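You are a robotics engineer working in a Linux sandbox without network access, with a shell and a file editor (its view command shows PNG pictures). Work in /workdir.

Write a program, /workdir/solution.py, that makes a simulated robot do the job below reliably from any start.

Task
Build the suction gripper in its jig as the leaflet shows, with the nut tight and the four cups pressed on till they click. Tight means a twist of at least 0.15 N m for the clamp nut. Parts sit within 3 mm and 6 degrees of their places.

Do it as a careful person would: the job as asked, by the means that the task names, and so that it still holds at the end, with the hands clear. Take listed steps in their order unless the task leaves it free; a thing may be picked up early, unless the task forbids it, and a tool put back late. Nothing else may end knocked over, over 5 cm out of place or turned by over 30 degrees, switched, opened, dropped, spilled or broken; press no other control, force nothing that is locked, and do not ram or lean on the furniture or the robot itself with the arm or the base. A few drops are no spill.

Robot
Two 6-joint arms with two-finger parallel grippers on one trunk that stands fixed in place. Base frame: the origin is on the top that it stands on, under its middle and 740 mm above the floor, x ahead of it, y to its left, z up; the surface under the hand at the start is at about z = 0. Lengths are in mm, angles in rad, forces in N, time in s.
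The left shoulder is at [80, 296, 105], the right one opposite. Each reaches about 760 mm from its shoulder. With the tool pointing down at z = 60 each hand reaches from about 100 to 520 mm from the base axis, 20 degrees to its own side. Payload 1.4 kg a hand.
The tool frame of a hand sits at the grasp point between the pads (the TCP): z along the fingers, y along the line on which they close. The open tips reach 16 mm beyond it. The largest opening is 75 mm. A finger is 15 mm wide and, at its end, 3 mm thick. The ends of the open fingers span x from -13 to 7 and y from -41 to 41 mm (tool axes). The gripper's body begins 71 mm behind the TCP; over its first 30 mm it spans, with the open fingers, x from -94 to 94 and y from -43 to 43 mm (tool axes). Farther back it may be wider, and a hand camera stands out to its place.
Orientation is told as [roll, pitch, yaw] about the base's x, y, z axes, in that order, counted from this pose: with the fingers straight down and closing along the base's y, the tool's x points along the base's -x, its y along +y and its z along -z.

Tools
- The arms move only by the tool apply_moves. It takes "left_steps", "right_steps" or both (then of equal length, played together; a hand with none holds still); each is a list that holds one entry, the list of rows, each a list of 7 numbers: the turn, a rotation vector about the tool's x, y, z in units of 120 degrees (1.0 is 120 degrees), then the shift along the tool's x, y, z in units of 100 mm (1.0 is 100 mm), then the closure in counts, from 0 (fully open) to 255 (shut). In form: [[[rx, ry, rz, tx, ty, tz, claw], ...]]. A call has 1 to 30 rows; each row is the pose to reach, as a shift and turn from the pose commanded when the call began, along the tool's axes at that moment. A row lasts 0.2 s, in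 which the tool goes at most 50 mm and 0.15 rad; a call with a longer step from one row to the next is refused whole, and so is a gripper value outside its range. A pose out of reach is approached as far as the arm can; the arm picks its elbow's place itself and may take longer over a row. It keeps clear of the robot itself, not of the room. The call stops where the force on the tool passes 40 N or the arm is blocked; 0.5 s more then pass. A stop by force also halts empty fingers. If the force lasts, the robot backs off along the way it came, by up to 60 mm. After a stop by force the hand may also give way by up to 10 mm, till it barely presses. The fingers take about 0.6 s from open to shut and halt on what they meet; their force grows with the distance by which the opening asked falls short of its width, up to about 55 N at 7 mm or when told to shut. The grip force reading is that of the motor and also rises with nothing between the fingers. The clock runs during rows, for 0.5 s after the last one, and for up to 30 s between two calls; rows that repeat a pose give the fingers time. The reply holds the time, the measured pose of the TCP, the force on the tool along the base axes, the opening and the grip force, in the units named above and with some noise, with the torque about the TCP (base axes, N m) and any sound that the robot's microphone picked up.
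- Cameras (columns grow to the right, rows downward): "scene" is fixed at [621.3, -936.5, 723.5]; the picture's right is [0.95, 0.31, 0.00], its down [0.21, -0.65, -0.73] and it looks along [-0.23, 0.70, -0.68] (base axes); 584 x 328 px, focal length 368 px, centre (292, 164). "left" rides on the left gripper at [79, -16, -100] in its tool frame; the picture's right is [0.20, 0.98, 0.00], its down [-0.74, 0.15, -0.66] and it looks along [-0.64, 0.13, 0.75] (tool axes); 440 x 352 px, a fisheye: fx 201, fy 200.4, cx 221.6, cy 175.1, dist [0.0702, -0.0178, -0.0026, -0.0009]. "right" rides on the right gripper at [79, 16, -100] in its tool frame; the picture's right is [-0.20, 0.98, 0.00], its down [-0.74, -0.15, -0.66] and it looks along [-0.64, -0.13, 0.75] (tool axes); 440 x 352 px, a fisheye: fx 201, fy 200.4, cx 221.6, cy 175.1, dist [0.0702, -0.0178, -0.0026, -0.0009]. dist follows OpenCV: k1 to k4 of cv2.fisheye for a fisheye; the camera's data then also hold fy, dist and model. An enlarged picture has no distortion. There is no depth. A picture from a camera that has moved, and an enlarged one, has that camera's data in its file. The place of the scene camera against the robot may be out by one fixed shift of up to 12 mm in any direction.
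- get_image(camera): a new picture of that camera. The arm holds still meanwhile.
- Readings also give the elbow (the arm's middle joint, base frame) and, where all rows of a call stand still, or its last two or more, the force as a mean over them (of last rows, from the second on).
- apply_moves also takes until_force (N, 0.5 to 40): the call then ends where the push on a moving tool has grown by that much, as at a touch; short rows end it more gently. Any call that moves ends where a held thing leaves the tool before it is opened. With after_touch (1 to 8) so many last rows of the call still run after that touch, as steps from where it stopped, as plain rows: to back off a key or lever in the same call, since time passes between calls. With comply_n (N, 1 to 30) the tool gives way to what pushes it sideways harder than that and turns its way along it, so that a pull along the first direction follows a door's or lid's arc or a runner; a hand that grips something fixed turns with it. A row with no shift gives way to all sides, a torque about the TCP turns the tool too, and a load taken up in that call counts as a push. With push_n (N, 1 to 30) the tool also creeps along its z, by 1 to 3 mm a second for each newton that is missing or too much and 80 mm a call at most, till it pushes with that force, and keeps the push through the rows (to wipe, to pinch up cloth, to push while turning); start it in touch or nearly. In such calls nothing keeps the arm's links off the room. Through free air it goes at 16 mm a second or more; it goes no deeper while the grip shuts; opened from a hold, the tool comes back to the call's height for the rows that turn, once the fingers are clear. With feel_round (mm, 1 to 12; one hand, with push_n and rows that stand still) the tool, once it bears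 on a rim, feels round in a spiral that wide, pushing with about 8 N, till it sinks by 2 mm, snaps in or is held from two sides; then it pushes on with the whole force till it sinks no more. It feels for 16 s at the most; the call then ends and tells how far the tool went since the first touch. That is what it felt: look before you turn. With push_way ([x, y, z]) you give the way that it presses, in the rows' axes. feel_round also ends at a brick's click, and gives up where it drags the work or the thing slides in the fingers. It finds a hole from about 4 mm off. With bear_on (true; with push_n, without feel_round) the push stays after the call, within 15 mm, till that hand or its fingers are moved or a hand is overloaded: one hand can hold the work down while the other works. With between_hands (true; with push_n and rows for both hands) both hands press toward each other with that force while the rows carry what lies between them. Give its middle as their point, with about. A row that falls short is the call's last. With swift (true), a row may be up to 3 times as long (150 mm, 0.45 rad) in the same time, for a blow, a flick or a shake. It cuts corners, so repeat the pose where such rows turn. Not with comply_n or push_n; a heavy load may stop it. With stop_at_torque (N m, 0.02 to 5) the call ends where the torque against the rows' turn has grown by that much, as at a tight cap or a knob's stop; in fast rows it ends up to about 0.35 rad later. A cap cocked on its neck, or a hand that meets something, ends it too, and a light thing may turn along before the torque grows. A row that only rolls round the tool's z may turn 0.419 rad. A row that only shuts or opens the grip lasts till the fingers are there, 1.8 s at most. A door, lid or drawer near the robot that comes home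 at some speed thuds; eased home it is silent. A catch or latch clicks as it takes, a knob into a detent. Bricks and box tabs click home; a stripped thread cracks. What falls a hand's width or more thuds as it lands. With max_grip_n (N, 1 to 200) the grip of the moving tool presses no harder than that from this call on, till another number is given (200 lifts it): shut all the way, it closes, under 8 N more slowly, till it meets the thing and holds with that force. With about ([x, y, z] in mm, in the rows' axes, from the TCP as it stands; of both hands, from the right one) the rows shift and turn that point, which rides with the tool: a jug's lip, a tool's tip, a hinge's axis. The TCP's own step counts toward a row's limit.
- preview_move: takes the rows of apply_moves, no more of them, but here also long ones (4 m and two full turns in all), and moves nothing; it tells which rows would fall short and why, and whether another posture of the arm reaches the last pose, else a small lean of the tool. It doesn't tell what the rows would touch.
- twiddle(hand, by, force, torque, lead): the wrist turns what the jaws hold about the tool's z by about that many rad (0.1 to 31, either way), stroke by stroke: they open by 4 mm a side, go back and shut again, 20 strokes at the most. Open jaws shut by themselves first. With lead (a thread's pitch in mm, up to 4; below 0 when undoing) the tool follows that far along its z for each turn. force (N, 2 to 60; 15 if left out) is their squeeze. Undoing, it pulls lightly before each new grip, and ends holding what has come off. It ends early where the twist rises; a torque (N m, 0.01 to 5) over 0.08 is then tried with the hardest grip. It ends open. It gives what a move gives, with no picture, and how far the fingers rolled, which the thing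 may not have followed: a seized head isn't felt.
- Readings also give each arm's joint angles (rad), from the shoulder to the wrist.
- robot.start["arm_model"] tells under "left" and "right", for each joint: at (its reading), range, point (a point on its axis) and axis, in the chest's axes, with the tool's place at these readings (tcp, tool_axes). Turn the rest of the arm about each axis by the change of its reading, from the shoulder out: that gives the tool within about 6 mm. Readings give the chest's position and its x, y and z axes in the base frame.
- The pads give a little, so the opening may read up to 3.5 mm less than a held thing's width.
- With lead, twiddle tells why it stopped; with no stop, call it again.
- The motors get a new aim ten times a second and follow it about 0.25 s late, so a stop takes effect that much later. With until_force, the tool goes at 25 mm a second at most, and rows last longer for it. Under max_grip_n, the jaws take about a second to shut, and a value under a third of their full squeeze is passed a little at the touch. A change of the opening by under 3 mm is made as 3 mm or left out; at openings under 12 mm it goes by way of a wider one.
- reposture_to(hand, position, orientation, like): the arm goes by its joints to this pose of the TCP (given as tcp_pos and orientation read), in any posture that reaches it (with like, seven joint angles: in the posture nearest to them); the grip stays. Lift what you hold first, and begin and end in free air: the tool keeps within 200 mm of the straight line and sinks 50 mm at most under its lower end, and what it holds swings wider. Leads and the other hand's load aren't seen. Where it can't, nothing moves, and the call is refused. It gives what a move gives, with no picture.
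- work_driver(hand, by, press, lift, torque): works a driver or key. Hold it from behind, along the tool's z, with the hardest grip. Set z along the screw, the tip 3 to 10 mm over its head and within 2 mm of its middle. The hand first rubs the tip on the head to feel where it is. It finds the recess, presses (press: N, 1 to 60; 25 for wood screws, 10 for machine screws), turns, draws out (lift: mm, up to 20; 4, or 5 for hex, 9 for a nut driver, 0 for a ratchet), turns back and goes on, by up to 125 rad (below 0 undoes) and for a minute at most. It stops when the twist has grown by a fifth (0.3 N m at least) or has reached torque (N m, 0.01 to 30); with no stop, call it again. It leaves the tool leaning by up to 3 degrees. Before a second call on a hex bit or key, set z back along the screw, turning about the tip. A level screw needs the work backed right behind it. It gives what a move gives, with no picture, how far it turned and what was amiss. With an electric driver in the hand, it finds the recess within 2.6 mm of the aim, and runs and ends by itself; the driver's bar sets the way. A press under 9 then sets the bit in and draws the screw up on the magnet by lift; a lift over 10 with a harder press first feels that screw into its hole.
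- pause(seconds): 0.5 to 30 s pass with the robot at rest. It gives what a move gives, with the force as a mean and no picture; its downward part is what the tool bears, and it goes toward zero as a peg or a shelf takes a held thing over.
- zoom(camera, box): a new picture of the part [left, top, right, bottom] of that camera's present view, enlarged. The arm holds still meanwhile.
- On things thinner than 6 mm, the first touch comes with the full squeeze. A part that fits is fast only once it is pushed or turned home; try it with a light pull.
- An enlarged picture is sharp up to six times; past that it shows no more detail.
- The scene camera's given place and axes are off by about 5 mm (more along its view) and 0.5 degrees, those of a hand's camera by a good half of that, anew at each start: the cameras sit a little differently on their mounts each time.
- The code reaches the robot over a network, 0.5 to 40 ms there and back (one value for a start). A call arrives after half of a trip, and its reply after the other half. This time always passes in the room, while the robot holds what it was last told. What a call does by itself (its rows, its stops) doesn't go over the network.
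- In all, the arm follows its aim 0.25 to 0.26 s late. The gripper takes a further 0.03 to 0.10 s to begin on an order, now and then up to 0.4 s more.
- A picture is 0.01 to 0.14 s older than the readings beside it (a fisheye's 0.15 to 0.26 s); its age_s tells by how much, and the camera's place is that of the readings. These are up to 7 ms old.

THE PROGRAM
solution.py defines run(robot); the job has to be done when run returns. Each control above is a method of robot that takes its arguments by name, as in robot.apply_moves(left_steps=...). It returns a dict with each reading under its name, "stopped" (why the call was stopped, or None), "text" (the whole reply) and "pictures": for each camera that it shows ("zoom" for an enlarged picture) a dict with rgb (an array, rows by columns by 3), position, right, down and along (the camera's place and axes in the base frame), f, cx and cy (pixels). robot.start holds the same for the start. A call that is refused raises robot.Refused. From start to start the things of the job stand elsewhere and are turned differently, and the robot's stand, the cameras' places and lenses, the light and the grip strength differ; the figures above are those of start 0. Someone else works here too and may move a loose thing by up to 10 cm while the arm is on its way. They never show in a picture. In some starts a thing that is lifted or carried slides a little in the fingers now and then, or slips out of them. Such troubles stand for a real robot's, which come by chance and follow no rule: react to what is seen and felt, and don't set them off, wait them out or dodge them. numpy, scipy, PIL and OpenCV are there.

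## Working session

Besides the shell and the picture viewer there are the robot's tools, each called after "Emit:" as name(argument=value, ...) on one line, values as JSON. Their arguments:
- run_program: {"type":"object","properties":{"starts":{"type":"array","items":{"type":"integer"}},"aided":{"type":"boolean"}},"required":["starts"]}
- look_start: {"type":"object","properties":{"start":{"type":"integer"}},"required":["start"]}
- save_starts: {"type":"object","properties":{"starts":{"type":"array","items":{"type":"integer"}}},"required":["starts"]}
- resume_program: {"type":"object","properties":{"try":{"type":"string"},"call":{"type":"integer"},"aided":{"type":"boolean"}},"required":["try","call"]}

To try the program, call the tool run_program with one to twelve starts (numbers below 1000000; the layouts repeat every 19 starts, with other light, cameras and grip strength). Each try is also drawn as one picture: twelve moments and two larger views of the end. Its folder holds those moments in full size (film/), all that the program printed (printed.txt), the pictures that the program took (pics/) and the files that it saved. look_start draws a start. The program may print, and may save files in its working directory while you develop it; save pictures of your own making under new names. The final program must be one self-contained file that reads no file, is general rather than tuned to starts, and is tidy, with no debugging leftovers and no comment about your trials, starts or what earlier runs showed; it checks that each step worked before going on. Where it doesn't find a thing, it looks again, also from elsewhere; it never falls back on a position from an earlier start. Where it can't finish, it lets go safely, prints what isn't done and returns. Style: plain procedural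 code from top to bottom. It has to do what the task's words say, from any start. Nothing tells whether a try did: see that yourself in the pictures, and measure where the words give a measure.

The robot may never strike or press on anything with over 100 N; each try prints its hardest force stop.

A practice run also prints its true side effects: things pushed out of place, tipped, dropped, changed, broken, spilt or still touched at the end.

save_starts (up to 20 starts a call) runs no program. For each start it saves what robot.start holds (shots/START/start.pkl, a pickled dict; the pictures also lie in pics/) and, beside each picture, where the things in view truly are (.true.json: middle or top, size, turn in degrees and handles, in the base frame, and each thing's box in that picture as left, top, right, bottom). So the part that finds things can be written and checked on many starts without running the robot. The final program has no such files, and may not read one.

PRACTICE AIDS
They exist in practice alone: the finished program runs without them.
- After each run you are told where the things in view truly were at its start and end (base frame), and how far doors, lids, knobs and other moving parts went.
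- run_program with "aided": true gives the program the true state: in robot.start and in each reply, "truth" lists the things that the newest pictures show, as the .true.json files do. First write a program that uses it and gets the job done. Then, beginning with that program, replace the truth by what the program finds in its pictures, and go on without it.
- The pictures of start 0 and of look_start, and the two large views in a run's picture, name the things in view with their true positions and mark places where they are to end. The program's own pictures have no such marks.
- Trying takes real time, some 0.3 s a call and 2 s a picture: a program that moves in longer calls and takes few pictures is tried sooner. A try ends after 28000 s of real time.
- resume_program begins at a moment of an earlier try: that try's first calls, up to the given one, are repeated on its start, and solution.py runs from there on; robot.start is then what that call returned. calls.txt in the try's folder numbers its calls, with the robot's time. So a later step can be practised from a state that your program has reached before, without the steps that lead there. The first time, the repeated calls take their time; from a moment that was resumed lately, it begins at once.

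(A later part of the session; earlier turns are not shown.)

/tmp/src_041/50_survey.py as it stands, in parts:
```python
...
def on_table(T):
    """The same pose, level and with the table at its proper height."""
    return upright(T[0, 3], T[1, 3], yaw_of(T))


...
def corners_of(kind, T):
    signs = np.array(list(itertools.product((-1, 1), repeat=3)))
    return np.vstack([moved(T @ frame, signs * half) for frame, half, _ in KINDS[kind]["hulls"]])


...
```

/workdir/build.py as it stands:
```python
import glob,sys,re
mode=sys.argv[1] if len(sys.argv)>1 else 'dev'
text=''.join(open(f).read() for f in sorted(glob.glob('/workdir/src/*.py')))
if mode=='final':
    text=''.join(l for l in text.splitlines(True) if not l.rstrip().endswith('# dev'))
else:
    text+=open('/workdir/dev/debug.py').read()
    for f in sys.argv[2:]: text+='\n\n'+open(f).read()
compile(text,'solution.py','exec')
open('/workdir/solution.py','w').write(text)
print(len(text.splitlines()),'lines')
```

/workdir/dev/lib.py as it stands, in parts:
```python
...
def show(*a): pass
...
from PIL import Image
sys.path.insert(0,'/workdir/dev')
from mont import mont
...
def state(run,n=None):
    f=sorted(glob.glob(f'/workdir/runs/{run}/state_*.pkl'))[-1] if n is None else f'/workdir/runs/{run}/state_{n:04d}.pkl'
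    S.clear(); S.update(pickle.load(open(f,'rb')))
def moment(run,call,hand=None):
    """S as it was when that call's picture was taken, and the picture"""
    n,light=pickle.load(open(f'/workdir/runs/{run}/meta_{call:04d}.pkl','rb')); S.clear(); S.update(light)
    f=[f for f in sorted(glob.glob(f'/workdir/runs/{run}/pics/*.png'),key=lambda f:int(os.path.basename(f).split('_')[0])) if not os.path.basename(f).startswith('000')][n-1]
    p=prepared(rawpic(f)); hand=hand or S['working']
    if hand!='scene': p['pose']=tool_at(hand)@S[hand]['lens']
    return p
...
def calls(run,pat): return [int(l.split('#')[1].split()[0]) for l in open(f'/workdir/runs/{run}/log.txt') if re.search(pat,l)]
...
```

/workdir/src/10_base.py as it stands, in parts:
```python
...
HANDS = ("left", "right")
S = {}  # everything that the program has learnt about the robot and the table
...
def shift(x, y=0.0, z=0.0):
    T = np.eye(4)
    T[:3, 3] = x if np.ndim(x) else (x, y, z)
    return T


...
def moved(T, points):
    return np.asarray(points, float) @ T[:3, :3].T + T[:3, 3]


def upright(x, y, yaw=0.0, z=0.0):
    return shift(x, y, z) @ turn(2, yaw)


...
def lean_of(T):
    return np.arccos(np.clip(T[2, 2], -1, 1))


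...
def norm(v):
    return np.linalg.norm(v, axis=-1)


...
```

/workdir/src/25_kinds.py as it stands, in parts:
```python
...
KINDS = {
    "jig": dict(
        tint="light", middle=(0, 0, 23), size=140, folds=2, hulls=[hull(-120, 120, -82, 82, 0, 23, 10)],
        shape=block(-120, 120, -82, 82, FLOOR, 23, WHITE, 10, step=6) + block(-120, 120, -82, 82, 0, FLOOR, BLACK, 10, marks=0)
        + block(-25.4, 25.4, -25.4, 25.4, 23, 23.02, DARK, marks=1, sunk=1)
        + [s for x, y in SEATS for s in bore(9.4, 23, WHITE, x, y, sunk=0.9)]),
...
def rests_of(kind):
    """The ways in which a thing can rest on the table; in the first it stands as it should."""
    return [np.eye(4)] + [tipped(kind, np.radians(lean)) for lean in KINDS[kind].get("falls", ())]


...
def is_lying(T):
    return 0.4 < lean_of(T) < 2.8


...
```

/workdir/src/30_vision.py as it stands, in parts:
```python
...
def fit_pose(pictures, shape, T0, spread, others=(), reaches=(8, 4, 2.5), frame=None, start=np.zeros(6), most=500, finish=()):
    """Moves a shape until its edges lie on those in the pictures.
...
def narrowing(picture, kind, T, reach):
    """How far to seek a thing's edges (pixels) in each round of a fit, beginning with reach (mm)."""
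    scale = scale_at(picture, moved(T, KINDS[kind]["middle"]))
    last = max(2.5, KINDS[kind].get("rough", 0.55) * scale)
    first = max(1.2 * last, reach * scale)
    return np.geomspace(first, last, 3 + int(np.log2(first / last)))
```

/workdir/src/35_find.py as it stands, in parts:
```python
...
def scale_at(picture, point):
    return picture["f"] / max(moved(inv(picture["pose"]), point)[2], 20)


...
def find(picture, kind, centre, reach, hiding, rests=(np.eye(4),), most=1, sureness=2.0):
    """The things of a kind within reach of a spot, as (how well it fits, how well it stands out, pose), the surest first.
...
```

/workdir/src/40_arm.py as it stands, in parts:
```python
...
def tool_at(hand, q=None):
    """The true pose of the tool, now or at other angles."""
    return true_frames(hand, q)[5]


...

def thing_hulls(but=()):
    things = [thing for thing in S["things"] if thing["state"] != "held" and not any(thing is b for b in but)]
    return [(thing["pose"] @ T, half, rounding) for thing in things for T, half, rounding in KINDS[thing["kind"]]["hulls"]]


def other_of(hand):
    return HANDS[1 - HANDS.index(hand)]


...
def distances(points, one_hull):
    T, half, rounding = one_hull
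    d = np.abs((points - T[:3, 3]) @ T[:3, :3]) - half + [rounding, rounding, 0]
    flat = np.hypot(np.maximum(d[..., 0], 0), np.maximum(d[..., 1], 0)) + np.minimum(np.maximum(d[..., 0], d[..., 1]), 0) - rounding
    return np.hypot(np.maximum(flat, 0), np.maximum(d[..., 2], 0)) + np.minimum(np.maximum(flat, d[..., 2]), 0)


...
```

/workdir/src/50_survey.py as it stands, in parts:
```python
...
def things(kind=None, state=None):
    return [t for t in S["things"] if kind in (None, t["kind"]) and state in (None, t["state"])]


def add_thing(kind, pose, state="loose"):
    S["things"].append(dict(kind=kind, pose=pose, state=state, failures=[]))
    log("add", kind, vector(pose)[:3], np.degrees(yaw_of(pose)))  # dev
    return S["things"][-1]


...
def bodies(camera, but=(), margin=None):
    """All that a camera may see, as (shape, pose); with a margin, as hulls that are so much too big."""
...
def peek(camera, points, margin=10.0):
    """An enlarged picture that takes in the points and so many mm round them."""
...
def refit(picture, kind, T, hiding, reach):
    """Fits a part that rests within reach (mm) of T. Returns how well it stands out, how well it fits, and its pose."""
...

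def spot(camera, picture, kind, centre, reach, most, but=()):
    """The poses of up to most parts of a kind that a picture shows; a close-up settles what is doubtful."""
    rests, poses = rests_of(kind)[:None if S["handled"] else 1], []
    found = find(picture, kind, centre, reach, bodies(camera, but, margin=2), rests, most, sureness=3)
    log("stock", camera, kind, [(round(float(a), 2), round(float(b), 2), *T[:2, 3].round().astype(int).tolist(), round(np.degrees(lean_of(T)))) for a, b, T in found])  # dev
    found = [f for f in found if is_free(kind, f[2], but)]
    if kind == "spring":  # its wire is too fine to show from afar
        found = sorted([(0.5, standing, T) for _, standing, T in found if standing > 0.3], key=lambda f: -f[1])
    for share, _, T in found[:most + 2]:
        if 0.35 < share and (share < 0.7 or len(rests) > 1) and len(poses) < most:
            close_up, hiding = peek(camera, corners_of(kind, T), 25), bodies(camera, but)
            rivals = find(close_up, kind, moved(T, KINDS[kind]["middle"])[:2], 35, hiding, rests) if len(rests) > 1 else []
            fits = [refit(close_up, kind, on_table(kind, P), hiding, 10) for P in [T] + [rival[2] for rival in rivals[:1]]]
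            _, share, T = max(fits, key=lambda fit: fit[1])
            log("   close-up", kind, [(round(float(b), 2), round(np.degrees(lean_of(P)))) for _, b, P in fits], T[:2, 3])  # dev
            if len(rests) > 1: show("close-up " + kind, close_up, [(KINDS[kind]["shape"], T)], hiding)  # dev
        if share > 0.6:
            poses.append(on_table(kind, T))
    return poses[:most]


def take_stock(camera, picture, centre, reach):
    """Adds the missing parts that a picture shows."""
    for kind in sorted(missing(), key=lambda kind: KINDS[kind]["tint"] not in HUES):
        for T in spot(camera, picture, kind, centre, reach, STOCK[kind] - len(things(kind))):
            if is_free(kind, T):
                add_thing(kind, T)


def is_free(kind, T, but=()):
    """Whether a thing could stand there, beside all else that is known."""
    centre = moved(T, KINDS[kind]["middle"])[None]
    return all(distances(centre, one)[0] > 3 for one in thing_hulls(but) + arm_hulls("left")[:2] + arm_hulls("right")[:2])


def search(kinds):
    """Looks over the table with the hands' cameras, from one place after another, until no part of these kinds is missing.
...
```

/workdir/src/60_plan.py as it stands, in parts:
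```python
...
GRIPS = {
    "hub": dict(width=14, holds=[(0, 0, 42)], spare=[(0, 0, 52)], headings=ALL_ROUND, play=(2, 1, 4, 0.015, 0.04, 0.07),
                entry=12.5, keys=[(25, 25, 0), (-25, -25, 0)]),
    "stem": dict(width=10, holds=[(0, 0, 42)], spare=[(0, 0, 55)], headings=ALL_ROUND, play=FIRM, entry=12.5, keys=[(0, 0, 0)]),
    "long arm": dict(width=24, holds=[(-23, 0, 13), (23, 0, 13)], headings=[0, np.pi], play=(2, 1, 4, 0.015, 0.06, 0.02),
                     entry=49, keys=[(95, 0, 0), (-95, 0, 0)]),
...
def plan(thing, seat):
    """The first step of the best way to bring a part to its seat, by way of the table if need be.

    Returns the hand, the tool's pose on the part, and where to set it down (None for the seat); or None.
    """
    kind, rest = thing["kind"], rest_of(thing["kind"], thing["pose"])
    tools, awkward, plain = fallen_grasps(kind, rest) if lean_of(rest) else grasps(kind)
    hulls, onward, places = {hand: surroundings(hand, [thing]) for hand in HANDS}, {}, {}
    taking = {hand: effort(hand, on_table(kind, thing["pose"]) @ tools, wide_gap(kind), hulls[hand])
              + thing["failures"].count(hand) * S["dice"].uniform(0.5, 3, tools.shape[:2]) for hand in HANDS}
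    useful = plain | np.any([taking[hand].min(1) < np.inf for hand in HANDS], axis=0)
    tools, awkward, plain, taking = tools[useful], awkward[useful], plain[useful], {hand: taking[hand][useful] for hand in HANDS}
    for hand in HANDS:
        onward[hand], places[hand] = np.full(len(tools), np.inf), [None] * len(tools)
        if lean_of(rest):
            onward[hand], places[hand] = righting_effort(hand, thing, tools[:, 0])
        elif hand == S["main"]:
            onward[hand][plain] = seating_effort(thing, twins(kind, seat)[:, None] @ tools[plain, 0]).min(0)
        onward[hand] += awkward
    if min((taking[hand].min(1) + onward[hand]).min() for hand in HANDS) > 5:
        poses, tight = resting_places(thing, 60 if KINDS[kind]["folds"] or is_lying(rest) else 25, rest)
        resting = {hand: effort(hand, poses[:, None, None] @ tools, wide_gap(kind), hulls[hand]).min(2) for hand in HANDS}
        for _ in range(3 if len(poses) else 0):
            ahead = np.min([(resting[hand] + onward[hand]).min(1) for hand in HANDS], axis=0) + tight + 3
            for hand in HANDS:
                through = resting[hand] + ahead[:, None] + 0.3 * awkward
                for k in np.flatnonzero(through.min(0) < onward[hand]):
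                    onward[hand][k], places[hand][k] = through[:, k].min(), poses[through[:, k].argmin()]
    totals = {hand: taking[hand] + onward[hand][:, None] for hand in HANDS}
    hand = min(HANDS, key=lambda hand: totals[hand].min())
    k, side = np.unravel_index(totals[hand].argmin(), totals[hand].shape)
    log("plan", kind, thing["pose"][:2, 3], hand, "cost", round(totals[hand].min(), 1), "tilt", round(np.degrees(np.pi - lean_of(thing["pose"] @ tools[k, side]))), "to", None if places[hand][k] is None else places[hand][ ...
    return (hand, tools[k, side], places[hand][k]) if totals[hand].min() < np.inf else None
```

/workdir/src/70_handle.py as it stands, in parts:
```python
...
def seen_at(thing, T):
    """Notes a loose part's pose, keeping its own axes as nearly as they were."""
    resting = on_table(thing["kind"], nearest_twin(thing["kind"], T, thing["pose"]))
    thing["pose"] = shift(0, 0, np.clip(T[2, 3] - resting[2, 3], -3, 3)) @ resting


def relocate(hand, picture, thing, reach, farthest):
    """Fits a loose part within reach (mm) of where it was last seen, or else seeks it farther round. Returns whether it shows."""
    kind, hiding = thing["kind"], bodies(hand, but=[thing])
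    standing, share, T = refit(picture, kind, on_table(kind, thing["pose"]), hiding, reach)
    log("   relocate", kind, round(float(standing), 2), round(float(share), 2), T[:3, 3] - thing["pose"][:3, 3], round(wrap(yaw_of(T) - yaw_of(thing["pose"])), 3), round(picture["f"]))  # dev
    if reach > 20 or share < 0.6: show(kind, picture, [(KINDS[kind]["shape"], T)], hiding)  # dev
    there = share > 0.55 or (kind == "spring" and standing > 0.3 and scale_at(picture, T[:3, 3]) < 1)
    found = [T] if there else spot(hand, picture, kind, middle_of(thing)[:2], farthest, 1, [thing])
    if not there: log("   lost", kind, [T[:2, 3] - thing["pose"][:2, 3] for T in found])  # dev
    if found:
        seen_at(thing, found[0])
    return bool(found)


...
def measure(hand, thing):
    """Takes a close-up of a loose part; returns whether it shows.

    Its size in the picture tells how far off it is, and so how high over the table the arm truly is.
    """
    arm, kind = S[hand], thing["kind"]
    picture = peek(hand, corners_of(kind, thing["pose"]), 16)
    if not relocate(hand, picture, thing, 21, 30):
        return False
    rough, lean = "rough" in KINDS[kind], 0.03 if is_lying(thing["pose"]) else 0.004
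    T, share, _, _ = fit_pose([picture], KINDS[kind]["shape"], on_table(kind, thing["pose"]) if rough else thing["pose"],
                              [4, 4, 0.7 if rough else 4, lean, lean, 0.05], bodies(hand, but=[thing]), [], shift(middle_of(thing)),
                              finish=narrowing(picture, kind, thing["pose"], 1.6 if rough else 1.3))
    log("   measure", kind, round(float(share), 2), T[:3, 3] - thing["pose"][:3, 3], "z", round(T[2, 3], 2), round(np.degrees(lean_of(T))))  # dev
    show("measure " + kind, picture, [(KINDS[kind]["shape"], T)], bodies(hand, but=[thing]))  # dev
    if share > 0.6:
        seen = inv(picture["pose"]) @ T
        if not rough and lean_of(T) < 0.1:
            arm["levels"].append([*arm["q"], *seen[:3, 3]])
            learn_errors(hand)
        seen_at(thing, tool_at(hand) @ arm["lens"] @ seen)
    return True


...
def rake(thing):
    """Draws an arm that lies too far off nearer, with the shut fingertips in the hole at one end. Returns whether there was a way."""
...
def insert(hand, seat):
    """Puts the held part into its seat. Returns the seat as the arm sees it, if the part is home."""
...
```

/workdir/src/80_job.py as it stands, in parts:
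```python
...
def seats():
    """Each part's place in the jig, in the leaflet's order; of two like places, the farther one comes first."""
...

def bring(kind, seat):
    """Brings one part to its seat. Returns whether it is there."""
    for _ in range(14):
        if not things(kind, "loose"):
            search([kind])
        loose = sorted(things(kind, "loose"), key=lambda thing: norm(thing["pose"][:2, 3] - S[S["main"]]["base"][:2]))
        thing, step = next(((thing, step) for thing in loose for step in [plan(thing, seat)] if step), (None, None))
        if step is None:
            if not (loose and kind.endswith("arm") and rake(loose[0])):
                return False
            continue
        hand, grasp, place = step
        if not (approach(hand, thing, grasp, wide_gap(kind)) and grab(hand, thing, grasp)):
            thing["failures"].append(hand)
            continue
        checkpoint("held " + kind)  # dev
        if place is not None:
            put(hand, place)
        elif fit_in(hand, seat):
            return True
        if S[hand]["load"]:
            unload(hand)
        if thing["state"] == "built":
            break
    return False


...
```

```bash
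cd /workdir; cat > /tmp/e6.py <<'EOF'
import sys; sys.path.insert(0,'/workdir/dev'); from ed import *
f='src/50_survey.py'
sub(f,"state=state, failures=[]))","state=state, failures=[], strayed=S[\"handled\"]))")
cut(f,"def spot(camera","def take_stock",'''def fine_fit(picture, kind, T, hiding):
    """Fits a resting part as exactly as may be. Returns its pose, the share of its edges that were found, and their number."""
    rough, lean = "rough" in KINDS[kind], 0.03 if is_lying(T) else 0.004
    return fit_pose([picture], KINDS[kind]["shape"], on_table(kind, T) if rough else T, [4, 4, 0.7 if rough else 4, lean, lean, 0.05],
                    hiding, [], shift(moved(T, KINDS[kind]["middle"])), finish=narrowing(picture, kind, T, 1.6 if rough else 1.3))[:3]


def refit_fallen(picture, kind, T, hiding):
    """As refit, for a part that may have fallen over: of its ways to rest, that one counts which accounts for most edges."""
    centre = moved(T, KINDS[kind]["middle"])[:2]
    rivals = [P for rest in rests_of(kind) for _, _, P in find(picture, kind, centre, 35, hiding, [rest])[:1]]
    fits = [refit(picture, kind, on_table(kind, P), hiding, 10) for P in [T, *rivals]]
    log("   rests", kind, [(round(float(b), 2), round(np.degrees(lean_of(P)))) for _, b, P in fits])  # dev
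    return max(fits, key=lambda fit: fit[1] if kind == "spring" else np.prod(fine_fit(picture, kind, fit[2], hiding)[1:]))


def spot(camera, picture, kind, centre, reach, most, but=()):
    """The poses of up to most parts of a kind that a picture shows; a close-up settles what is doubtful."""
    rests, poses = rests_of(kind)[:None if S["handled"] else 1], []
    found = find(picture, kind, centre, reach, bodies(camera, but, margin=2), rests, most, sureness=3)
    log("stock", camera, kind, [(round(float(a), 2), round(float(b), 2), *T[:2, 3].round().astype(int).tolist(), round(np.degrees(lean_of(T)))) for a, b, T in found])  # dev
    found = [f for f in found if is_free(kind, f[2], but)]
    if kind == "spring":  # its wire is too fine to show from afar
        found = sorted([(0.5, standing, T) for _, standing, T in found if standing > 0.3], key=lambda f: -f[1])
    for share, _, T in found[:most + 2]:
        if share > 0.35 and (share < 0.7 or len(rests) > 1) and len(poses) < most:
            close_up, hiding = peek(camera, corners_of(kind, T), 25), bodies(camera, but)
            _, share, T = refit_fallen(close_up, kind, T, hiding) if len(rests) > 1 else refit(close_up, kind, on_table(kind, T), hiding, 10)
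            log("   close-up", kind, round(float(share), 2), T[:2, 3], round(np.degrees(lean_of(T))))  # dev
            if len(rests) > 1: show("close-up " + kind, close_up, [(KINDS[kind]["shape"], T)], hiding)  # dev
        if share > 0.6:
            poses.append(on_table(kind, T))
    return poses[:most]


''')
f='src/70_handle.py'
sub(f,'''        seen_at(thing, found[0])
''','''        seen_at(thing, found[0])
        thing["strayed"] |= not there
''')
cut(f,"    picture = peek(hand, corners_of(kind, thing[\"pose\"]), 16)","    log(\"   measure\"",'''    picture, hiding = peek(hand, corners_of(kind, thing["pose"]), 16), bodies(hand, but=[thing])
    if thing["strayed"] and "falls" in KINDS[kind]:
        _, share, T = refit_fallen(picture, kind, thing["pose"], hiding)
        seen_at(thing, T if share > 0.6 else thing["pose"])
    if not relocate(hand, picture, thing, 21, 30):
        return False
    thing["strayed"] = False
    T, share, _ = fine_fit(picture, kind, thing["pose"], hiding)
''')
sub(f,"if not rough and lean_of(T) < 0.1:","if \"rough\" not in KINDS[kind] and lean_of(T) < 0.1:")
EOF
python3 /tmp/e6.py; python3 build.py dev; sed -n 52,82p src/70_handle.py; cat > /tmp/t.py <<'EOF'
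exec(open('/workdir/dev/lib.py').read())
# springs in the survey pictures and stock close-ups with the new coil fit
def log(*a): pass
for run in ('042_start209','042_start210','042_start211','042_start213','041_start202','041_start198'):
    lines=[l for l in open(f'/workdir/runs/{run}/log.txt')]
    end=calls(run,'checkpoint')[0]; out=[]
    for l in lines:
        if 'close-up spring' in l:
            c=int(l.split('#')[1].split()[0])
            if c>end: break
            xy=np.array(l.split('[')[-1].strip(' ]\n').split(),float)
            p=moment(run,c,'scene')
            p['pose']=S['scene error']@p['told'] if norm(p['told'][:3,3]-[621,-936,723])<300 else tool_at(S['working'])@S[S['working']]['lens']
            _,sh,T=refit(p,'spring',upright(*xy),[],10); out.append('%s>%.2f(%.1f)'%(re.search(r'spring \[?\(?([0-9.]+)',l)[1],sh,scale_at(p,T[:3,3])))
    print(run,*out)
EOF
python3 /tmp/t.py
```

```text
2271 lines
        if thing is target or (shown and norm(middle_of(thing) - middle_of(target)) < 130):
            if not relocate(hand, picture, thing, 18, 125) and thing is target:
                return False
    return True


def measure(hand, thing):
    """Takes a close-up of a loose part; returns whether it shows.

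    Its size in the picture tells how far off it is, and so how high over the table the arm truly is.
    """
    arm, kind = S[hand], thing["kind"]
    picture, hiding = peek(hand, corners_of(kind, thing["pose"]), 16), bodies(hand, but=[thing])
    if thing["strayed"] and "falls" in KINDS[kind]:
        _, share, T = refit_fallen(picture, kind, thing["pose"], hiding)
        seen_at(thing, T if share > 0.6 else thing["pose"])
    if not relocate(hand, picture, thing, 21, 30):
        return False
    thing["strayed"] = False
    T, share, _ = fine_fit(picture, kind, thing["pose"], hiding)
    log("   measure", kind, round(float(share), 2), T[:3, 3] - thing["pose"][:3, 3], "z", round(T[2, 3], 2), round(np.degrees(lean_of(T))))  # dev
    show("measure " + kind, picture, [(KINDS[kind]["shape"], T)], bodies(hand, but=[thing]))  # dev
    if share > 0.6:
        seen = inv(picture["pose"]) @ T
        if "rough" not in KINDS[kind] and lean_of(T) < 0.1:
            arm["levels"].append([*arm["q"], *seen[:3, 3]])
            learn_errors(hand)
        seen_at(thing, tool_at(hand) @ arm["lens"] @ seen)
    return True


042_start209 0.26>0.20(2.2) 0.22>0.32(1.5) 1.28>0.99(1.8) 0.22>0.33(1.5) 1.0>0.97(1.6) 0.99>0.92(1.9) 0.11>0.40(3.0) 0.29>0.42(2.9) 0.15>0.37(3.0) 0.1>0.40(3.6) 0.27>0.32(3.7) 0.19>0.19(1.2) 0.46>1.15(3.3) 0.29>0.30(4.2) 0.19>0.47(4.2) 0.4>0.33(3.2) 0.2>0.47(4.2) 0.35>0.36(2.7) 0.35>0.31(2.7) 0.21>0.47(3.2) 0.34>0.25(3.5) 0.33>0.35(3.8) 0.11>0.39(2.3) 0.16>0.35(2.9) 0.17>0.30(3.1) 1.42>1.05(3.9)Traceback (most recent call last):
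  File "/tmp/t.py", line 13, in <module>
    p['pose']=S['scene error']@p['told'] if norm(p['told'][:3,3]-[621,-936,723])<300 else tool_at(S['working'])@S[S['working']]['lens']
                                                                                          ~~~~~~~^^^^^^^^^^^^^^
  File "/workdir/src/40_arm.py", line 42, in tool_at
    return true_frames(hand, q)[5]
           ~~~~~~~~~~~^^^^^^^^^
  File "/workdir/src/40_arm.py", line 34, in true_frames
    arm = S[hand]
          ~^^^^^^
KeyError: None
```

```bash
cd /workdir; cat > /tmp/e7.py <<'EOF'
import sys; sys.path.insert(0,'/workdir/dev'); from ed import *
f='src/60_plan.py'
sub(f,'''by way of the table if need be.

''','''by way of the table if need be; with no seat, to move it aside.

''')
sub(f,'''        elif hand == S["main"]:''','''        elif hand == S["main"] and seat is not None:''')
sub(f,'''            ahead = np.min([(resting[hand] + onward[hand]).min(1) for hand in HANDS], axis=0) + tight + 3
''','''            ahead = tight + (0 if seat is None else 3 + np.min([(resting[hand] + onward[hand]).min(1) for hand in HANDS], axis=0))
''')
f='src/80_job.py'
cut(f,"def bring(","        hand, grasp, place = step",'''def first_step(parts, seat):
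    """The first of these parts for which there is a plan, and its first step."""
    return next(((thing, step) for thing in parts for step in [plan(thing, seat)] if step), (None, None))


def neighbours(part):
    """The loose parts that may hem in a part, the nearest first."""
    gaps = [(min(distances(corners_of(thing["kind"], thing["pose"]), one).min() for one in hulls_of(part)), thing)
            for thing in things(state="loose") if thing is not part and thing["kind"] in GRIPS]
    return [thing for gap, thing in sorted(gaps, key=lambda pair: pair[0]) if gap < 80]


def bring(kind, seat):
    """Brings one part to its seat. Returns whether it is there."""
    for _ in range(14):
        if not things(kind, "loose"):
            search([kind])
        loose = sorted(things(kind, "loose"), key=lambda thing: norm(thing["pose"][:2, 3] - S[S["main"]]["base"][:2]))
        thing, step = first_step(loose, seat)
        if step is None and loose:
            if kind.endswith("arm") and rake(loose[0]):
                continue
            thing, step = first_step(neighbours(loose[0]), None)
        if step is None:
            return False
''')
f='src/40_arm.py'
cut(f,"def thing_hulls(","def other_of",'''def hulls_of(thing):
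    return [(thing["pose"] @ T, half, rounding) for T, half, rounding in KINDS[thing["kind"]]["hulls"]]


def thing_hulls(but=()):
    return [one for thing in S["things"] if thing["state"] != "held" and not any(thing is b for b in but) for one in hulls_of(thing)]


''')
EOF
python3 /tmp/e7.py; python3 build.py dev; cat > /tmp/t.py <<'EOF'
exec(open('/workdir/dev/lib.py').read())
run='042_start213'; state(run,calls(run,'checkpoint drop spring')[0])
th=[t for t in things('stem') if lean_of(t['pose'])>0.1][0]; seat=[s for k,s in seats() if k=='stem'][0]
for i in range(3):
    if plan(th,seat): break
    o,step=first_step(neighbours(th),None); o['pose']=step[2]
EOF
python3 /tmp/t.py
```

```text
2288 lines
plan stem [163.44  84.64] left cost inf tilt 154 to [ 159.18 -145.81] FALLEN 96 -> 96
plan spring [217.01  96.9 ] right cost 1.1 tilt 12 to [117.51  28.14]
plan stem [163.44  84.64] left cost 6.2 tilt 18 to [486.27 -46.16] FALLEN 96 -> 17
```

Emit:
run_program(starts=[214,215,216,217,218,219,220,221,222,223,224,225])

```text
start 214: the program ran to its end; ended at 48 s after 40 calls; force stops 0; side effects: none; picture: runs/043_start214/film.png
truly, at the start (base frame, mm): square hub middle [242.0, -79.0, 35.0], turned 36.0 degrees; long arm middle [228.0, 193.0, 8.0], turned -24.0 degrees; short arm middle [573.0, -230.0, 11.0], turned 48.0 degrees; vacuum ejector middle [539.0, -520.0, 11.0], turned -144.0 degrees; cup stem middle [61.0, 64.0, 36.0], turned 33.0 degrees; coil spring middle [343.0, 46.0, 12.0], turned 31.0 degrees; cup stem middle [18.0, 110.0, 36.0], turned 72.0 degrees; coil spring middle [181.0, -290.0, 12.0], turned -92.0 degrees; cup stem middle [120.0, 31.0, 36.0], turned -56.0 degrees; coil spring middle [202.0, -35.0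, 12.0], turned -102.0 degrees; cup stem middle [261.0, 21.0, 36.0], turned 95.0 degrees; coil spring middle [394.0, -14.0, 12.0], turned 159.0 degrees; clamp nut middle [554.0, -306.0, 9.0], turned 96.0 degrees; suction cup middle [460.0, -85.0, 16.0], turned 9.0 degrees; suction cup middle [437.0, -462.0, 16.0], turned 148.0 degrees; suction cup middle [681.0, -374.0, 16.0], turned 67.0 degrees
truly, at the end (base frame, mm): square hub middle [242.0, -79.0, 35.0], turned 36.0 degrees; long arm middle [228.0, 193.0, 8.0], turned -24.0 degrees; short arm middle [573.0, -230.0, 11.0], turned 48.0 degrees; vacuum ejector middle [539.0, -520.0, 11.0], turned -144.0 degrees; cup stem middle [61.0, 64.0, 36.0], turned 33.0 degrees; coil spring middle [343.0, 46.0, 12.0], turned 31.0 degrees; cup stem middle [18.0, 110.0, 36.0], turned 72.0 degrees; coil spring middle [181.0, -290.0, 12.0], turned -92.0 degrees; cup stem middle [120.0, 31.0, 36.0], turned -56.0 degrees; coil spring middle [202.0, -35.0, 12.0], turned -102.0 degrees; cup stem middle [261.0, 21.0, 36.0], turned 95.0 degrees; coil spring middle [394.0, -14.0, 12.0], turned 159.0 degrees; clamp nut middle [554.0, -306.0, 9.0], turned 96.0 degrees; suction cup middle [460.0, -85.0, 16.0], turned 9.0 degrees; suction cup middle [437.0, -462.0, 16.0], turned 148.0 degrees; suction cup middle [681.0, -374.0, 16.0], turned 67.0 degrees
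Not done: the right arm could not be measured against the jig

start 215: the program ran to its end; ended at 1221 s after 650 calls; force stops 0; side effects: none; picture: runs/043_start215/film.png
truly, at the start (base frame, mm): square hub middle [169.0, 78.0, 35.0], turned 24.0 degrees; long arm middle [361.0, 92.0, 8.0], turned 125.0 degrees; short arm middle [505.0, -227.0, 11.0], turned 136.0 degrees; vacuum ejector middle [446.0, -379.0, 11.0], turned -16.0 degrees; cup stem middle [466.0, -13.0, 36.0], turned -134.0 degrees; coil spring middle [251.0, 76.0, 12.0], turned -173.0 degrees; cup stem middle [214.0, -62.0, 36.0], turned -13.0 degrees; cup stem middle [279.0, 229.0, 36.0], turned -150.0 degrees; coil spring middle [186.0, 144.0, 12.0], turned 74.0 degrees; cup stem middle [74.0, 132.0, 36.0], turned 45.0 degrees; clamp nut middle [285.0, -252.0, 9.0], turned -107.0 degrees; suction cup middle [768.0, -376.0, 16.0], turned -152.0 degrees; suction cup middle [608.0, -268.0, 16.0], turned -31.0 degrees; suction cup middle [497.0, -312.0, 16.0], turned -43.0 degrees; suction cup middle [667.0, -342.0, 16.0], turned -51.0 degrees; assembly jig middle [364.0, -131.0, 12.0], turned -45.0 degrees
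truly, at the end (base frame, mm): square hub middle [364.0, -131.0, 45.0], turned -45.0 degrees; long arm middle [364.0, -131.0, 40.0], turned 135.0 degrees; short arm middle [364.0, -131.0, 43.0], turned 135.0 degrees; vacuum ejector middle [367.0, -134.0, 59.0], turned -45.0 degrees; cup stem middle [297.0, -64.0, 46.0], turned -121.0 degrees; coil spring middle [296.0, -64.0, 60.0], turned 174.0 degrees; cup stem middle [406.0, -88.0, 46.0], turned -44.0 degrees; coil spring middle [406.0, -89.0, 60.0], turned -95.0 degrees; cup stem middle [321.0, -173.0, 46.0], turned 178.0 degrees; coil spring middle [321.0, -174.0, 60.0], turned 38.0 degrees; clamp nut middle [364.0, -131.0, 79.0], turned -47.0 degrees; suction cup middle [768.0, -376.0, 16.0], turned -152.0 degrees; suction cup middle [431.0, -198.0, 88.0], turned 90.0 degrees; suction cup middle [406.0, -88.0, 88.0], turned -14.0 degrees; suction cup middle [297.0, -64.0, 88.0], turned -7.0 degrees
Not done: these parts are not in place: cup

start 216: the program ran to its end; ended at 1271 s after 680 calls; force stops 0; side effects: none; picture: runs/043_start216/film.png
truly, at the start (base frame, mm): square hub middle [265.0, 3.0, 35.0], turned -138.0 degrees; long arm middle [347.0, 30.0, 8.0], turned -44.0 degrees; short arm middle [583.0, -200.0, 11.0], turned -114.0 degrees; vacuum ejector middle [470.0, -363.0, 11.0], turned -35.0 degrees; cup stem middle [183.0, -180.0, 36.0], turned -143.0 degrees; coil spring middle [199.0, 152.0, 12.0], turned -23.0 degrees; cup stem middle [351.0, 83.0, 36.0], turned -66.0 degrees; coil spring middle [137.0, 74.0, 12.0], turned -7.0 degrees; cup stem middle [213.0, 73.0, 36.0], turned 90.0 degrees; coil spring middle [72.0, 132.0, 12.0], turned 66.0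 degrees; cup stem middle [83.0, 20.0, 36.0], turned 157.0 degrees; coil spring middle [89.0, -96.0, 12.0], turned -141.0 degrees; clamp nut middle [501.0, -444.0, 9.0], turned 53.0 degrees; suction cup middle [415.0, -405.0, 16.0], turned 143.0 degrees; suction cup middle [610.0, -370.0, 16.0], turned 116.0 degrees; suction cup middle [461.0, -89.0, 16.0], turned -165.0 degrees
truly, at the end (base frame, mm): square hub middle [364.0, -202.0, 45.0], turned -136.0 degrees; long arm middle [364.0, -202.0, 40.0], turned 135.0 degrees; short arm middle [364.0, -202.0, 43.0], turned -45.0 degrees; vacuum ejector middle [367.0, -205.0, 59.0], turned -45.0 degrees; cup stem middle [406.0, -159.0, 46.0], turned -127.0 degrees; coil spring middle [321.0, -244.0, 60.0], turned -76.0 degrees; cup stem middle [322.0, -244.0, 46.0], turned -96.0 degrees; coil spring middle [431.0, -269.0, 60.0], turned -87.0 degrees; cup stem middle [297.0, -135.0, 46.0], turned 60.0 degrees; cup stem middle [431.0, -269.0, 46.0], turned 53.0 degrees; coil spring middle [406.0, -159.0, 60.0], turned 173.0 degrees; clamp nut middle [364.0, -202.0, 79.0], turned -168.0 degrees; suction cup middle [406.0, -159.0, 88.0], turned 173.0 degrees; suction cup middle [322.0, -244.0, 88.0], turned 146.0 degrees; suction cup middle [431.0, -269.0, 88.0], turned 180.0 degrees; suction cup middle [297.0, -135.0, 88.0], turned 14.0 degrees
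The gripper is built.

start 217: the program ran to its end; ended at 1216 s after 676 calls; force stops 0; side effects: none; picture: runs/043_start217/film.png
truly, at the start (base frame, mm): square hub middle [112.0, 18.0, 35.0], turned -126.0 degrees; long arm middle [302.0, 68.0, 8.0], turned -25.0 degrees; short arm middle [602.0, -207.0, 11.0], turned -141.0 degrees; vacuum ejector middle [278.0, -434.0, 11.0], turned -86.0 degrees; cup stem middle [294.0, -43.0, 36.0], turned 82.0 degrees; coil spring middle [431.0, -57.0, 12.0], turned -155.0 degrees; cup stem middle [146.0, -114.0, 36.0], turned 66.0 degrees; coil spring middle [167.0, -18.0, 12.0], turned -104.0 degrees; cup stem middle [208.0, -234.0, 36.0], turned 162.0 degrees; coil spring middle [16.0, 72.0, 12.0], turned 46.0 degrees; cup stem middle [289.0, 234.0, 36.0], turned 176.0 degrees; coil spring middle [195.0, 34.0, 12.0], turned 9.0 degrees; suction cup middle [493.0, -81.0, 16.0], turned 101.0 degrees; suction cup middle [473.0, -477.0, 16.0], turned 140.0 degrees; suction cup middle [677.0, -548.0, 16.0], turned 23.0 degrees; suction cup middle [494.0, -320.0, 16.0], turned -13.0 degrees
truly, at the end (base frame, mm): square hub middle [364.0, -202.0, 45.0], turned 134.0 degrees; long arm middle [364.0, -202.0, 40.0], turned -45.0 degrees; short arm middle [364.0, -202.0, 43.0], turned 135.0 degrees; vacuum ejector middle [367.0, -205.0, 59.0], turned -45.0 degrees; cup stem middle [297.0, -134.0, 46.0], turned 67.0 degrees; coil spring middle [322.0, -244.0, 60.0], turned 178.0 degrees; cup stem middle [431.0, -269.0, 46.0], turned 21.0 degrees; coil spring middle [406.0, -159.0, 60.0], turned -159.0 degrees; cup stem middle [406.0, -159.0, 46.0], turned -169.0 degrees; cup stem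 middle [322.0, -244.0, 46.0], turned 132.0 degrees; coil spring middle [431.0, -269.0, 60.0], turned -57.0 degrees; clamp nut middle [364.0, -202.0, 79.0], turned -132.0 degrees; suction cup middle [297.0, -134.0, 88.0], turned 116.0 degrees; suction cup middle [431.0, -269.0, 88.0], turned 169.0 degrees; suction cup middle [322.0, -244.0, 88.0], turned 53.0 degrees; suction cup middle [406.0, -159.0, 88.0], turned 3.0 degrees
The gripper is built.

start 218: the program ran to its end; ended at 1305 s after 683 calls; force stops 0; side effects: none; picture: runs/043_start218/film.png
truly, at the start (base frame, mm): square hub middle [261.0, 166.0, 35.0], turned 133.0 degrees; long arm middle [405.0, 81.0, 8.0], turned -43.0 degrees; short arm middle [612.0, -200.0, 11.0], turned 119.0 degrees; vacuum ejector middle [481.0, -397.0, 11.0], turned 111.0 degrees; cup stem middle [42.0, 144.0, 36.0], turned -57.0 degrees; coil spring middle [275.0, -35.0, 12.0], turned -155.0 degrees; cup stem middle [294.0, 84.0, 36.0], turned 118.0 degrees; coil spring middle [212.0, 126.0, 12.0], turned -81.0 degrees; cup stem middle [362.0, 15.0, 36.0], turned -62.0 degrees; coil spring middle [205.0, 14.0, 12.0], turned 140.0 degrees; cup stem middle [-27.0, 189.0, 36.0], turned -139.0 degrees; coil spring middle [214.0, -93.0, 12.0], turned 15.0 degrees; clamp nut middle [494.0, -303.0, 9.0], turned -39.0 degrees; suction cup middle [478.0, -58.0, 16.0], turned 136.0 degrees; suction cup middle [418.0, -488.0, 16.0], turned -67.0 degrees; suction cup middle [690.0, -521.0, 16.0], turned 125.0 degrees
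truly, at the end (base frame, mm): square hub middle [400.0, -166.0, 45.0], turned 44.0 degrees; long arm middle [399.0, -166.0, 40.0], turned 135.0 degrees; short arm middle [400.0, -166.0, 43.0], turned 135.0 degrees; vacuum ejector middle [403.0, -169.0, 59.0], turned -45.0 degrees; cup stem middle [442.0, -124.0, 46.0], turned -88.0 degrees; coil spring middle [466.0, -233.0, 60.0], turned 165.0 degrees; cup stem middle [332.0, -99.0, 46.0], turned 87.0 degrees; coil spring middle [357.0, -209.0, 60.0], turned -134.0 degrees; cup stem middle [466.0, -233.0, 46.0], turned -92.0 degrees; cup stem middle [357.0, -209.0, 46.0], turned 85.0 degrees; coil spring middle [441.0, -123.0, 60.0], turned -7.0 degrees; clamp nut middle [400.0, -166.0, 79.0], turned 21.0 degrees; suction cup middle [466.0, -233.0, 88.0], turned 105.0 degrees; suction cup middle [442.0, -124.0, 88.0], turned -7.0 degrees; suction cup middle [357.0, -209.0, 88.0], turned 155.0 degrees; suction cup middle [332.0, -99.0, 88.0], turned -17.0 degrees
The gripper is built.

start 219: the simulator could not run this start; take another

start 220: the program ran to its end; ended at 637 s after 359 calls; force stops 0; side effects: none; picture: runs/043_start220/film.png
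truly, at the start (base frame, mm): square hub middle [89.0, -151.0, 35.0], turned 159.0 degrees; long arm middle [374.0, -28.0, 8.0], turned -51.0 degrees; short arm middle [687.0, -168.0, 11.0], turned -49.0 degrees; vacuum ejector middle [653.0, -381.0, 11.0], turned 134.0 degrees; cup stem middle [245.0, -297.0, 36.0], turned 95.0 degrees; coil spring middle [208.0, -56.0, 12.0], turned 22.0 degrees; cup stem middle [73.0, 46.0, 36.0], turned 8.0 degrees; coil spring middle [187.0, 22.0, 12.0], turned 146.0 degrees; cup stem middle [297.0, -28.0, 36.0], turned 55.0 degrees; coil spring middle [121.0, 107.0, 12.0], turned -51.0 degrees; cup stem middle [230.0, -15.0, 36.0], turned 62.0 degrees; coil spring middle [80.0, -33.0, 12.0], turned -16.0 degrees; clamp nut middle [500.0, -372.0, 9.0], turned 59.0 degrees; suction cup middle [656.0, -508.0, 16.0], turned 2.0 degrees; suction cup middle [335.0, -363.0, 16.0], turned 160.0 degrees; suction cup middle [570.0, -176.0, 16.0], turned -9.0 degrees
truly, at the end (base frame, mm): square hub middle [364.0, -202.0, 45.0], turned 135.0 degrees; long arm middle [364.0, -202.0, 40.0], turned 135.0 degrees; short arm middle [364.0, -202.0, 43.0], turned -45.0 degrees; vacuum ejector middle [648.0, -255.0, 11.0], turned 73.0 degrees; coil spring middle [208.0, -56.0, 12.0], turned 22.0 degrees; coil spring middle [187.0, 22.0, 12.0], turned 146.0 degrees; cup stem middle [322.0, -244.0, 46.0], turned 24.0 degrees; coil spring middle [121.0, 107.0, 12.0], turned -51.0 degrees; cup stem middle [431.0, -269.0, 46.0], turned 1.0 degrees; coil spring middle [80.0, -33.0, 12.0], turned -16.0 degrees; clamp nut middle [500.0, -372.0, 9.0], turned 59.0 degrees; suction cup middle [656.0, -508.0, 16.0], turned 2.0 degrees; suction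 cup middle [335.0, -363.0, 16.0], turned 160.0 degrees; suction cup middle [491.0, -452.0, 16.0], turned -46.0 degrees; suction cup middle [430.0, -509.0, 16.0], turned -121.0 degrees
Not done: these parts are not in place: ejector, nut, spring, spring, spring, spring, cup, cup, cup, cup

start 221: the program ran to its end; ended at 1549 s after 818 calls; force stops 0; side effects: none; picture: runs/043_start221/film.png
truly, at the start (base frame, mm): square hub middle [382.0, 89.0, 35.0], turned 33.0 degrees; long arm middle [231.0, 105.0, 8.0], turned -31.0 degrees; short arm middle [590.0, -122.0, 11.0], turned 23.0 degrees; vacuum ejector middle [536.0, -311.0, 11.0], turned 154.0 degrees; cup stem middle [417.0, -3.0, 36.0], turned -96.0 degrees; coil spring middle [267.0, 170.0, 12.0], turned -85.0 degrees; cup stem middle [276.0, 265.0, 36.0], turned 6.0 degrees; coil spring middle [138.0, -17.0, 12.0], turned -85.0 degrees; cup stem middle [103.0, 33.0, 36.0], turned 56.0 degrees; coil spring middle [327.0, 256.0, 12.0], turned -71.0 degrees; cup stem middle [198.0, -62.0, 36.0], turned -10.0 degrees; coil spring middle [25.0, 167.0, 12.0], turned 28.0 degrees; clamp nut middle [693.0, -428.0, 9.0], turned -153.0 degrees; suction cup middle [608.0, -358.0, 16.0], turned 128.0 degrees; suction cup middle [636.0, -293.0, 16.0], turned 69.0 degrees; suction cup middle [744.0, -307.0, 16.0], turned 30.0 degrees
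truly, at the end (base frame, mm): square hub middle [364.0, -131.0, 45.0], turned 45.0 degrees; long arm middle [364.0, -131.0, 40.0], turned 135.0 degrees; short arm middle [364.0, -131.0, 43.0], turned 135.0 degrees; vacuum ejector middle [367.0, -134.0, 59.0], turned -45.0 degrees; cup stem middle [297.0, -64.0, 46.0], turned -97.0 degrees; coil spring middle [296.0, -64.0, 60.0], turned -117.0 degrees; cup stem middle [322.0, -173.0, 46.0], turned -40.0 degrees; coil spring middle [406.0, -88.0, 60.0], turned -135.0 degrees; cup stem middle [431.0, -198.0, 46.0], turned -18.0 degrees; coil spring middle [321.0, -174.0, 60.0], turned 174.0 degrees; cup stem middle [407.0, -89.0, 46.0], turned -40.0 degrees; coil spring middle [432.0, -198.0, 60.0], turned -20.0 degrees; clamp nut middle [364.0, -131.0, 79.0], turned -104.0 degrees; suction cup middle [431.0, -198.0, 88.0], turned 158.0 degrees; suction cup middle [297.0, -64.0, 88.0], turned 114.0 degrees; suction cup middle [322.0, -173.0, 88.0], turned 41.0 degrees
The gripper is built.

start 222: the program ran to its end; ended at 1264 s after 682 calls; force stops 0; side effects: none; picture: runs/043_start222/film.png
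truly, at the start (base frame, mm): square hub middle [442.0, -67.0, 35.0], turned -25.0 degrees; long arm middle [280.0, -332.0, 8.0], turned 133.0 degrees; short arm middle [610.0, -298.0, 11.0], turned 134.0 degrees; vacuum ejector middle [413.0, -422.0, 11.0], turned -133.0 degrees; cup stem middle [370.0, 8.0, 36.0], turned 48.0 degrees; coil spring middle [478.0, -117.0, 12.0], turned 129.0 degrees; cup stem middle [211.0, 175.0, 36.0], turned 42.0 degrees; coil spring middle [321.0, 35.0, 12.0], turned 125.0 degrees; cup stem middle [303.0, -37.0, 36.0], turned -83.0 degrees; cup stem middle [248.0, 65.0, 36.0], turned 23.0 degrees; coil spring middle [381.0, -29.0, 12.0], turned -134.0 degrees; clamp nut middle [544.0, -576.0, 9.0], turned -125.0 degrees; suction cup middle [524.0, -164.0, 16.0], turned -170.0 degrees; suction cup middle [515.0, -460.0, 16.0], turned -57.0 degrees; suction cup middle [488.0, -387.0, 16.0], turned -3.0 degrees; suction cup middle [466.0, -509.0, 16.0], turned -126.0 degrees
truly, at the end (base frame, mm): square hub middle [364.0, -202.0, 45.0], turned -46.0 degrees; long arm middle [364.0, -202.0, 40.0], turned 135.0 degrees; short arm middle [364.0, -202.0, 43.0], turned 135.0 degrees; vacuum ejector middle [367.0, -205.0, 59.0], turned -45.0 degrees; cup stem middle [297.0, -135.0, 46.0], turned 18.0 degrees; coil spring middle [322.0, -244.0, 60.0], turned 120.0 degrees; cup stem middle [322.0, -244.0, 46.0], turned -18.0 degrees; coil spring middle [296.0, -135.0, 60.0], turned 109.0 degrees; cup stem middle [406.0, -159.0, 46.0], turned -113.0 degrees; coil spring middle [406.0, -160.0, 60.0], turned 156.0 degrees; cup stem middle [431.0, -269.0, 46.0], turned -36.0 degrees; coil spring middle [430.0, -269.0, 60.0], turned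 -165.0 degrees; clamp nut middle [364.0, -202.0, 79.0], turned -69.0 degrees; suction cup middle [297.0, -135.0, 88.0], turned -110.0 degrees; suction cup middle [322.0, -244.0, 88.0], turned -27.0 degrees; suction cup middle [406.0, -159.0, 88.0], turned 26.0 degrees
The gripper is built.

start 223: the program ran to its end; ended at 1183 s after 644 calls; force stops 0; side effects: none; picture: runs/043_start223/film.png
truly, at the start (base frame, mm): square hub middle [127.0, -150.0, 35.0], turned -111.0 degrees; long arm middle [104.0, -29.0, 8.0], turned -147.0 degrees; short arm middle [534.0, -168.0, 11.0], turned 66.0 degrees; vacuum ejector middle [442.0, -429.0, 11.0], turned 154.0 degrees; cup stem middle [384.0, -21.0, 36.0], turned 25.0 degrees; cup stem middle [265.0, 55.0, 36.0], turned -72.0 degrees; coil spring middle [287.0, -304.0, 12.0], turned -9.0 degrees; cup stem middle [230.0, -33.0, 36.0], turned -51.0 degrees; coil spring middle [306.0, 199.0, 12.0], turned -32.0 degrees; cup stem middle [109.0, 133.0, 36.0], turned 32.0 degrees; coil spring middle [235.0, 157.0, 12.0], turned -102.0 degrees; clamp nut middle [478.0, -370.0, 9.0], turned -41.0 degrees; suction cup middle [425.0, -61.0, 16.0], turned -16.0 degrees; suction cup middle [560.0, -366.0, 16.0], turned 97.0 degrees; suction cup middle [591.0, -469.0, 16.0], turned -16.0 degrees; suction cup middle [535.0, -560.0, 16.0], turned -53.0 degrees
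truly, at the end (base frame, mm): square hub middle [364.0, -202.0, 45.0], turned -136.0 degrees; long arm middle [364.0, -202.0, 40.0], turned 135.0 degrees; short arm middle [364.0, -202.0, 43.0], turned 135.0 degrees; vacuum ejector middle [367.0, -205.0, 59.0], turned -45.0 degrees; cup stem middle [297.0, -134.0, 46.0], turned 10.0 degrees; coil spring middle [431.0, -269.0, 60.0], turned -150.0 degrees; cup stem middle [431.0, -269.0, 46.0], turned -132.0 degrees; coil spring middle [406.0, -159.0, 60.0], turned 68.0 degrees; cup stem middle [406.0, -159.0, 46.0], turned -97.0 degrees; coil spring middle [321.0, -244.0, 60.0], turned -87.0 degrees; cup stem middle [322.0, -244.0, 46.0], turned 2.0 degrees; coil spring middle [296.0, -135.0, 60.0], turned -146.0 degrees; clamp nut middle [364.0, -202.0, 79.0], turned 20.0 degrees; suction cup middle [406.0, -159.0, 88.0], turned -31.0 degrees; suction cup middle [431.0, -269.0, 88.0], turned 97.0 degrees; suction cup middle [322.0, -244.0, 88.0], turned 14.0 degrees
The gripper is built.

start 224: the program ran to its end; ended at 1652 s after 852 calls; force stops 0; side effects: none; picture: runs/043_start224/film.png
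truly, at the start (base frame, mm): square hub middle [431.0, 250.0, 35.0], turned -111.0 degrees; long arm middle [408.0, 441.0, 8.0], turned -87.0 degrees; short arm middle [399.0, 114.0, 11.0], turned -171.0 degrees; vacuum ejector middle [396.0, -171.0, 11.0], turned 150.0 degrees; cup stem middle [136.0, 369.0, 36.0], turned -175.0 degrees; coil spring middle [456.0, 526.0, 12.0], turned -17.0 degrees; cup stem middle [201.0, 753.0, 36.0], turned 127.0 degrees; coil spring middle [332.0, 723.0, 12.0], turned -27.0 degrees; cup stem middle [191.0, 571.0, 36.0], turned -20.0 degrees; coil spring middle [269.0, 592.0, 12.0], turned 180.0 degrees; cup stem middle [286.0, 641.0, 36.0], turned -24.0 degrees; coil spring middle [351.0, 448.0, 12.0], turned -10.0 degrees; clamp nut middle [165.0, -117.0, 9.0], turned 162.0 degrees; suction cup middle [69.0, 142.0, 16.0], turned 114.0 degrees; suction cup middle [253.0, -21.0, 16.0], turned -146.0 degrees; suction cup middle [233.0, -201.0, 16.0], turned -84.0 degrees
truly, at the end (base frame, mm): square hub middle [265.0, 250.0, 45.0], turned -91.0 degrees; long arm middle [265.0, 250.0, 40.0], turned 90.0 degrees; short arm middle [265.0, 250.0, 43.0], turned -90.0 degrees; vacuum ejector middle [265.0, 245.0, 59.0], turned -89.0 degrees; coil spring middle [265.0, 344.0, 60.0], turned -25.0 degrees; coil spring middle [205.0, 250.0, 60.0], turned -76.0 degrees; coil spring middle [265.0, 155.0, 60.0], turned 86.0 degrees; cup stem middle [265.0, 345.0, 46.0], turned -53.0 degrees; coil spring middle [325.0, 250.0, 60.0], turned -52.0 degrees; clamp nut middle [265.0, 250.0, 79.0], turned -139.0 degrees; suction cup middle [325.0, 250.0, 88.0], turned 158.0 degrees; suction cup middle [265.0, 155.0, 88.0], turned -131.0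 degrees; suction cup middle [205.0, 250.0, 88.0], turned 5.0 degrees; suction cup middle [265.0, 345.0, 88.0], turned -115.0 degrees; assembly jig middle [265.0, 250.0, 12.0], turned -90.0 degrees
The gripper is built.

start 225: the program ran to its end; ended at 1382 s after 742 calls; force stops 0; side effects: none; picture: runs/043_start225/film.png
truly, at the start (base frame, mm): square hub middle [160.0, -92.0, 35.0], turned 56.0 degrees; long arm middle [318.0, 100.0, 8.0], turned -39.0 degrees; short arm middle [714.0, -575.0, 11.0], turned 138.0 degrees; vacuum ejector middle [400.0, -359.0, 11.0], turned -129.0 degrees; cup stem middle [514.0, -100.0, 36.0], turned 19.0 degrees; coil spring middle [266.0, -65.0, 12.0], turned 166.0 degrees; cup stem middle [500.0, -56.0, 36.0], turned -22.0 degrees; coil spring middle [205.0, 123.0, 12.0], turned 47.0 degrees; cup stem middle [370.0, 168.0, 36.0], turned 53.0 degrees; coil spring middle [265.0, 259.0, 12.0], turned -168.0 degrees; cup stem middle [79.0, -71.0, 36.0], turned -69.0 degrees; coil spring middle [275.0, 47.0, 12.0], turned -134.0 degrees; clamp nut middle [589.0, -190.0, 9.0], turned -72.0 degrees; suction cup middle [646.0, -237.0, 16.0], turned 173.0 degrees; suction cup middle [610.0, -357.0, 16.0], turned 122.0 degrees; suction cup middle [430.0, -457.0, 16.0], turned -89.0 degrees
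truly, at the end (base frame, mm): square hub middle [399.0, -166.0, 45.0], turned 45.0 degrees; long arm middle [399.0, -166.0, 40.0], turned 135.0 degrees; short arm middle [399.0, -166.0, 43.0], turned 135.0 degrees; vacuum ejector middle [402.0, -170.0, 59.0], turned -45.0 degrees; cup stem middle [467.0, -233.0, 46.0], turned 19.0 degrees; coil spring middle [441.0, -124.0, 60.0], turned 141.0 degrees; cup stem middle [332.0, -99.0, 46.0], turned -8.0 degrees; cup stem middle [357.0, -209.0, 46.0], turned 7.0 degrees; coil spring middle [356.0, -209.0, 60.0], turned 143.0 degrees; cup stem middle [442.0, -124.0, 46.0], turned -116.0 degrees; coil spring middle [466.0, -234.0, 60.0], turned -178.0 degrees; clamp nut middle [399.0, -166.0, 79.0], turned -60.0 degrees; suction cup middle [357.0, -209.0, 88.0], turned 173.0 degrees; suction cup middle [332.0, -99.0, 88.0], turned 151.0 degrees; suction cup middle [442.0, -124.0, 88.0], turned -45.0 degrees; suction cup middle [467.0, -233.0, 88.0], turned 38.0 degrees
The gripper is built.
```

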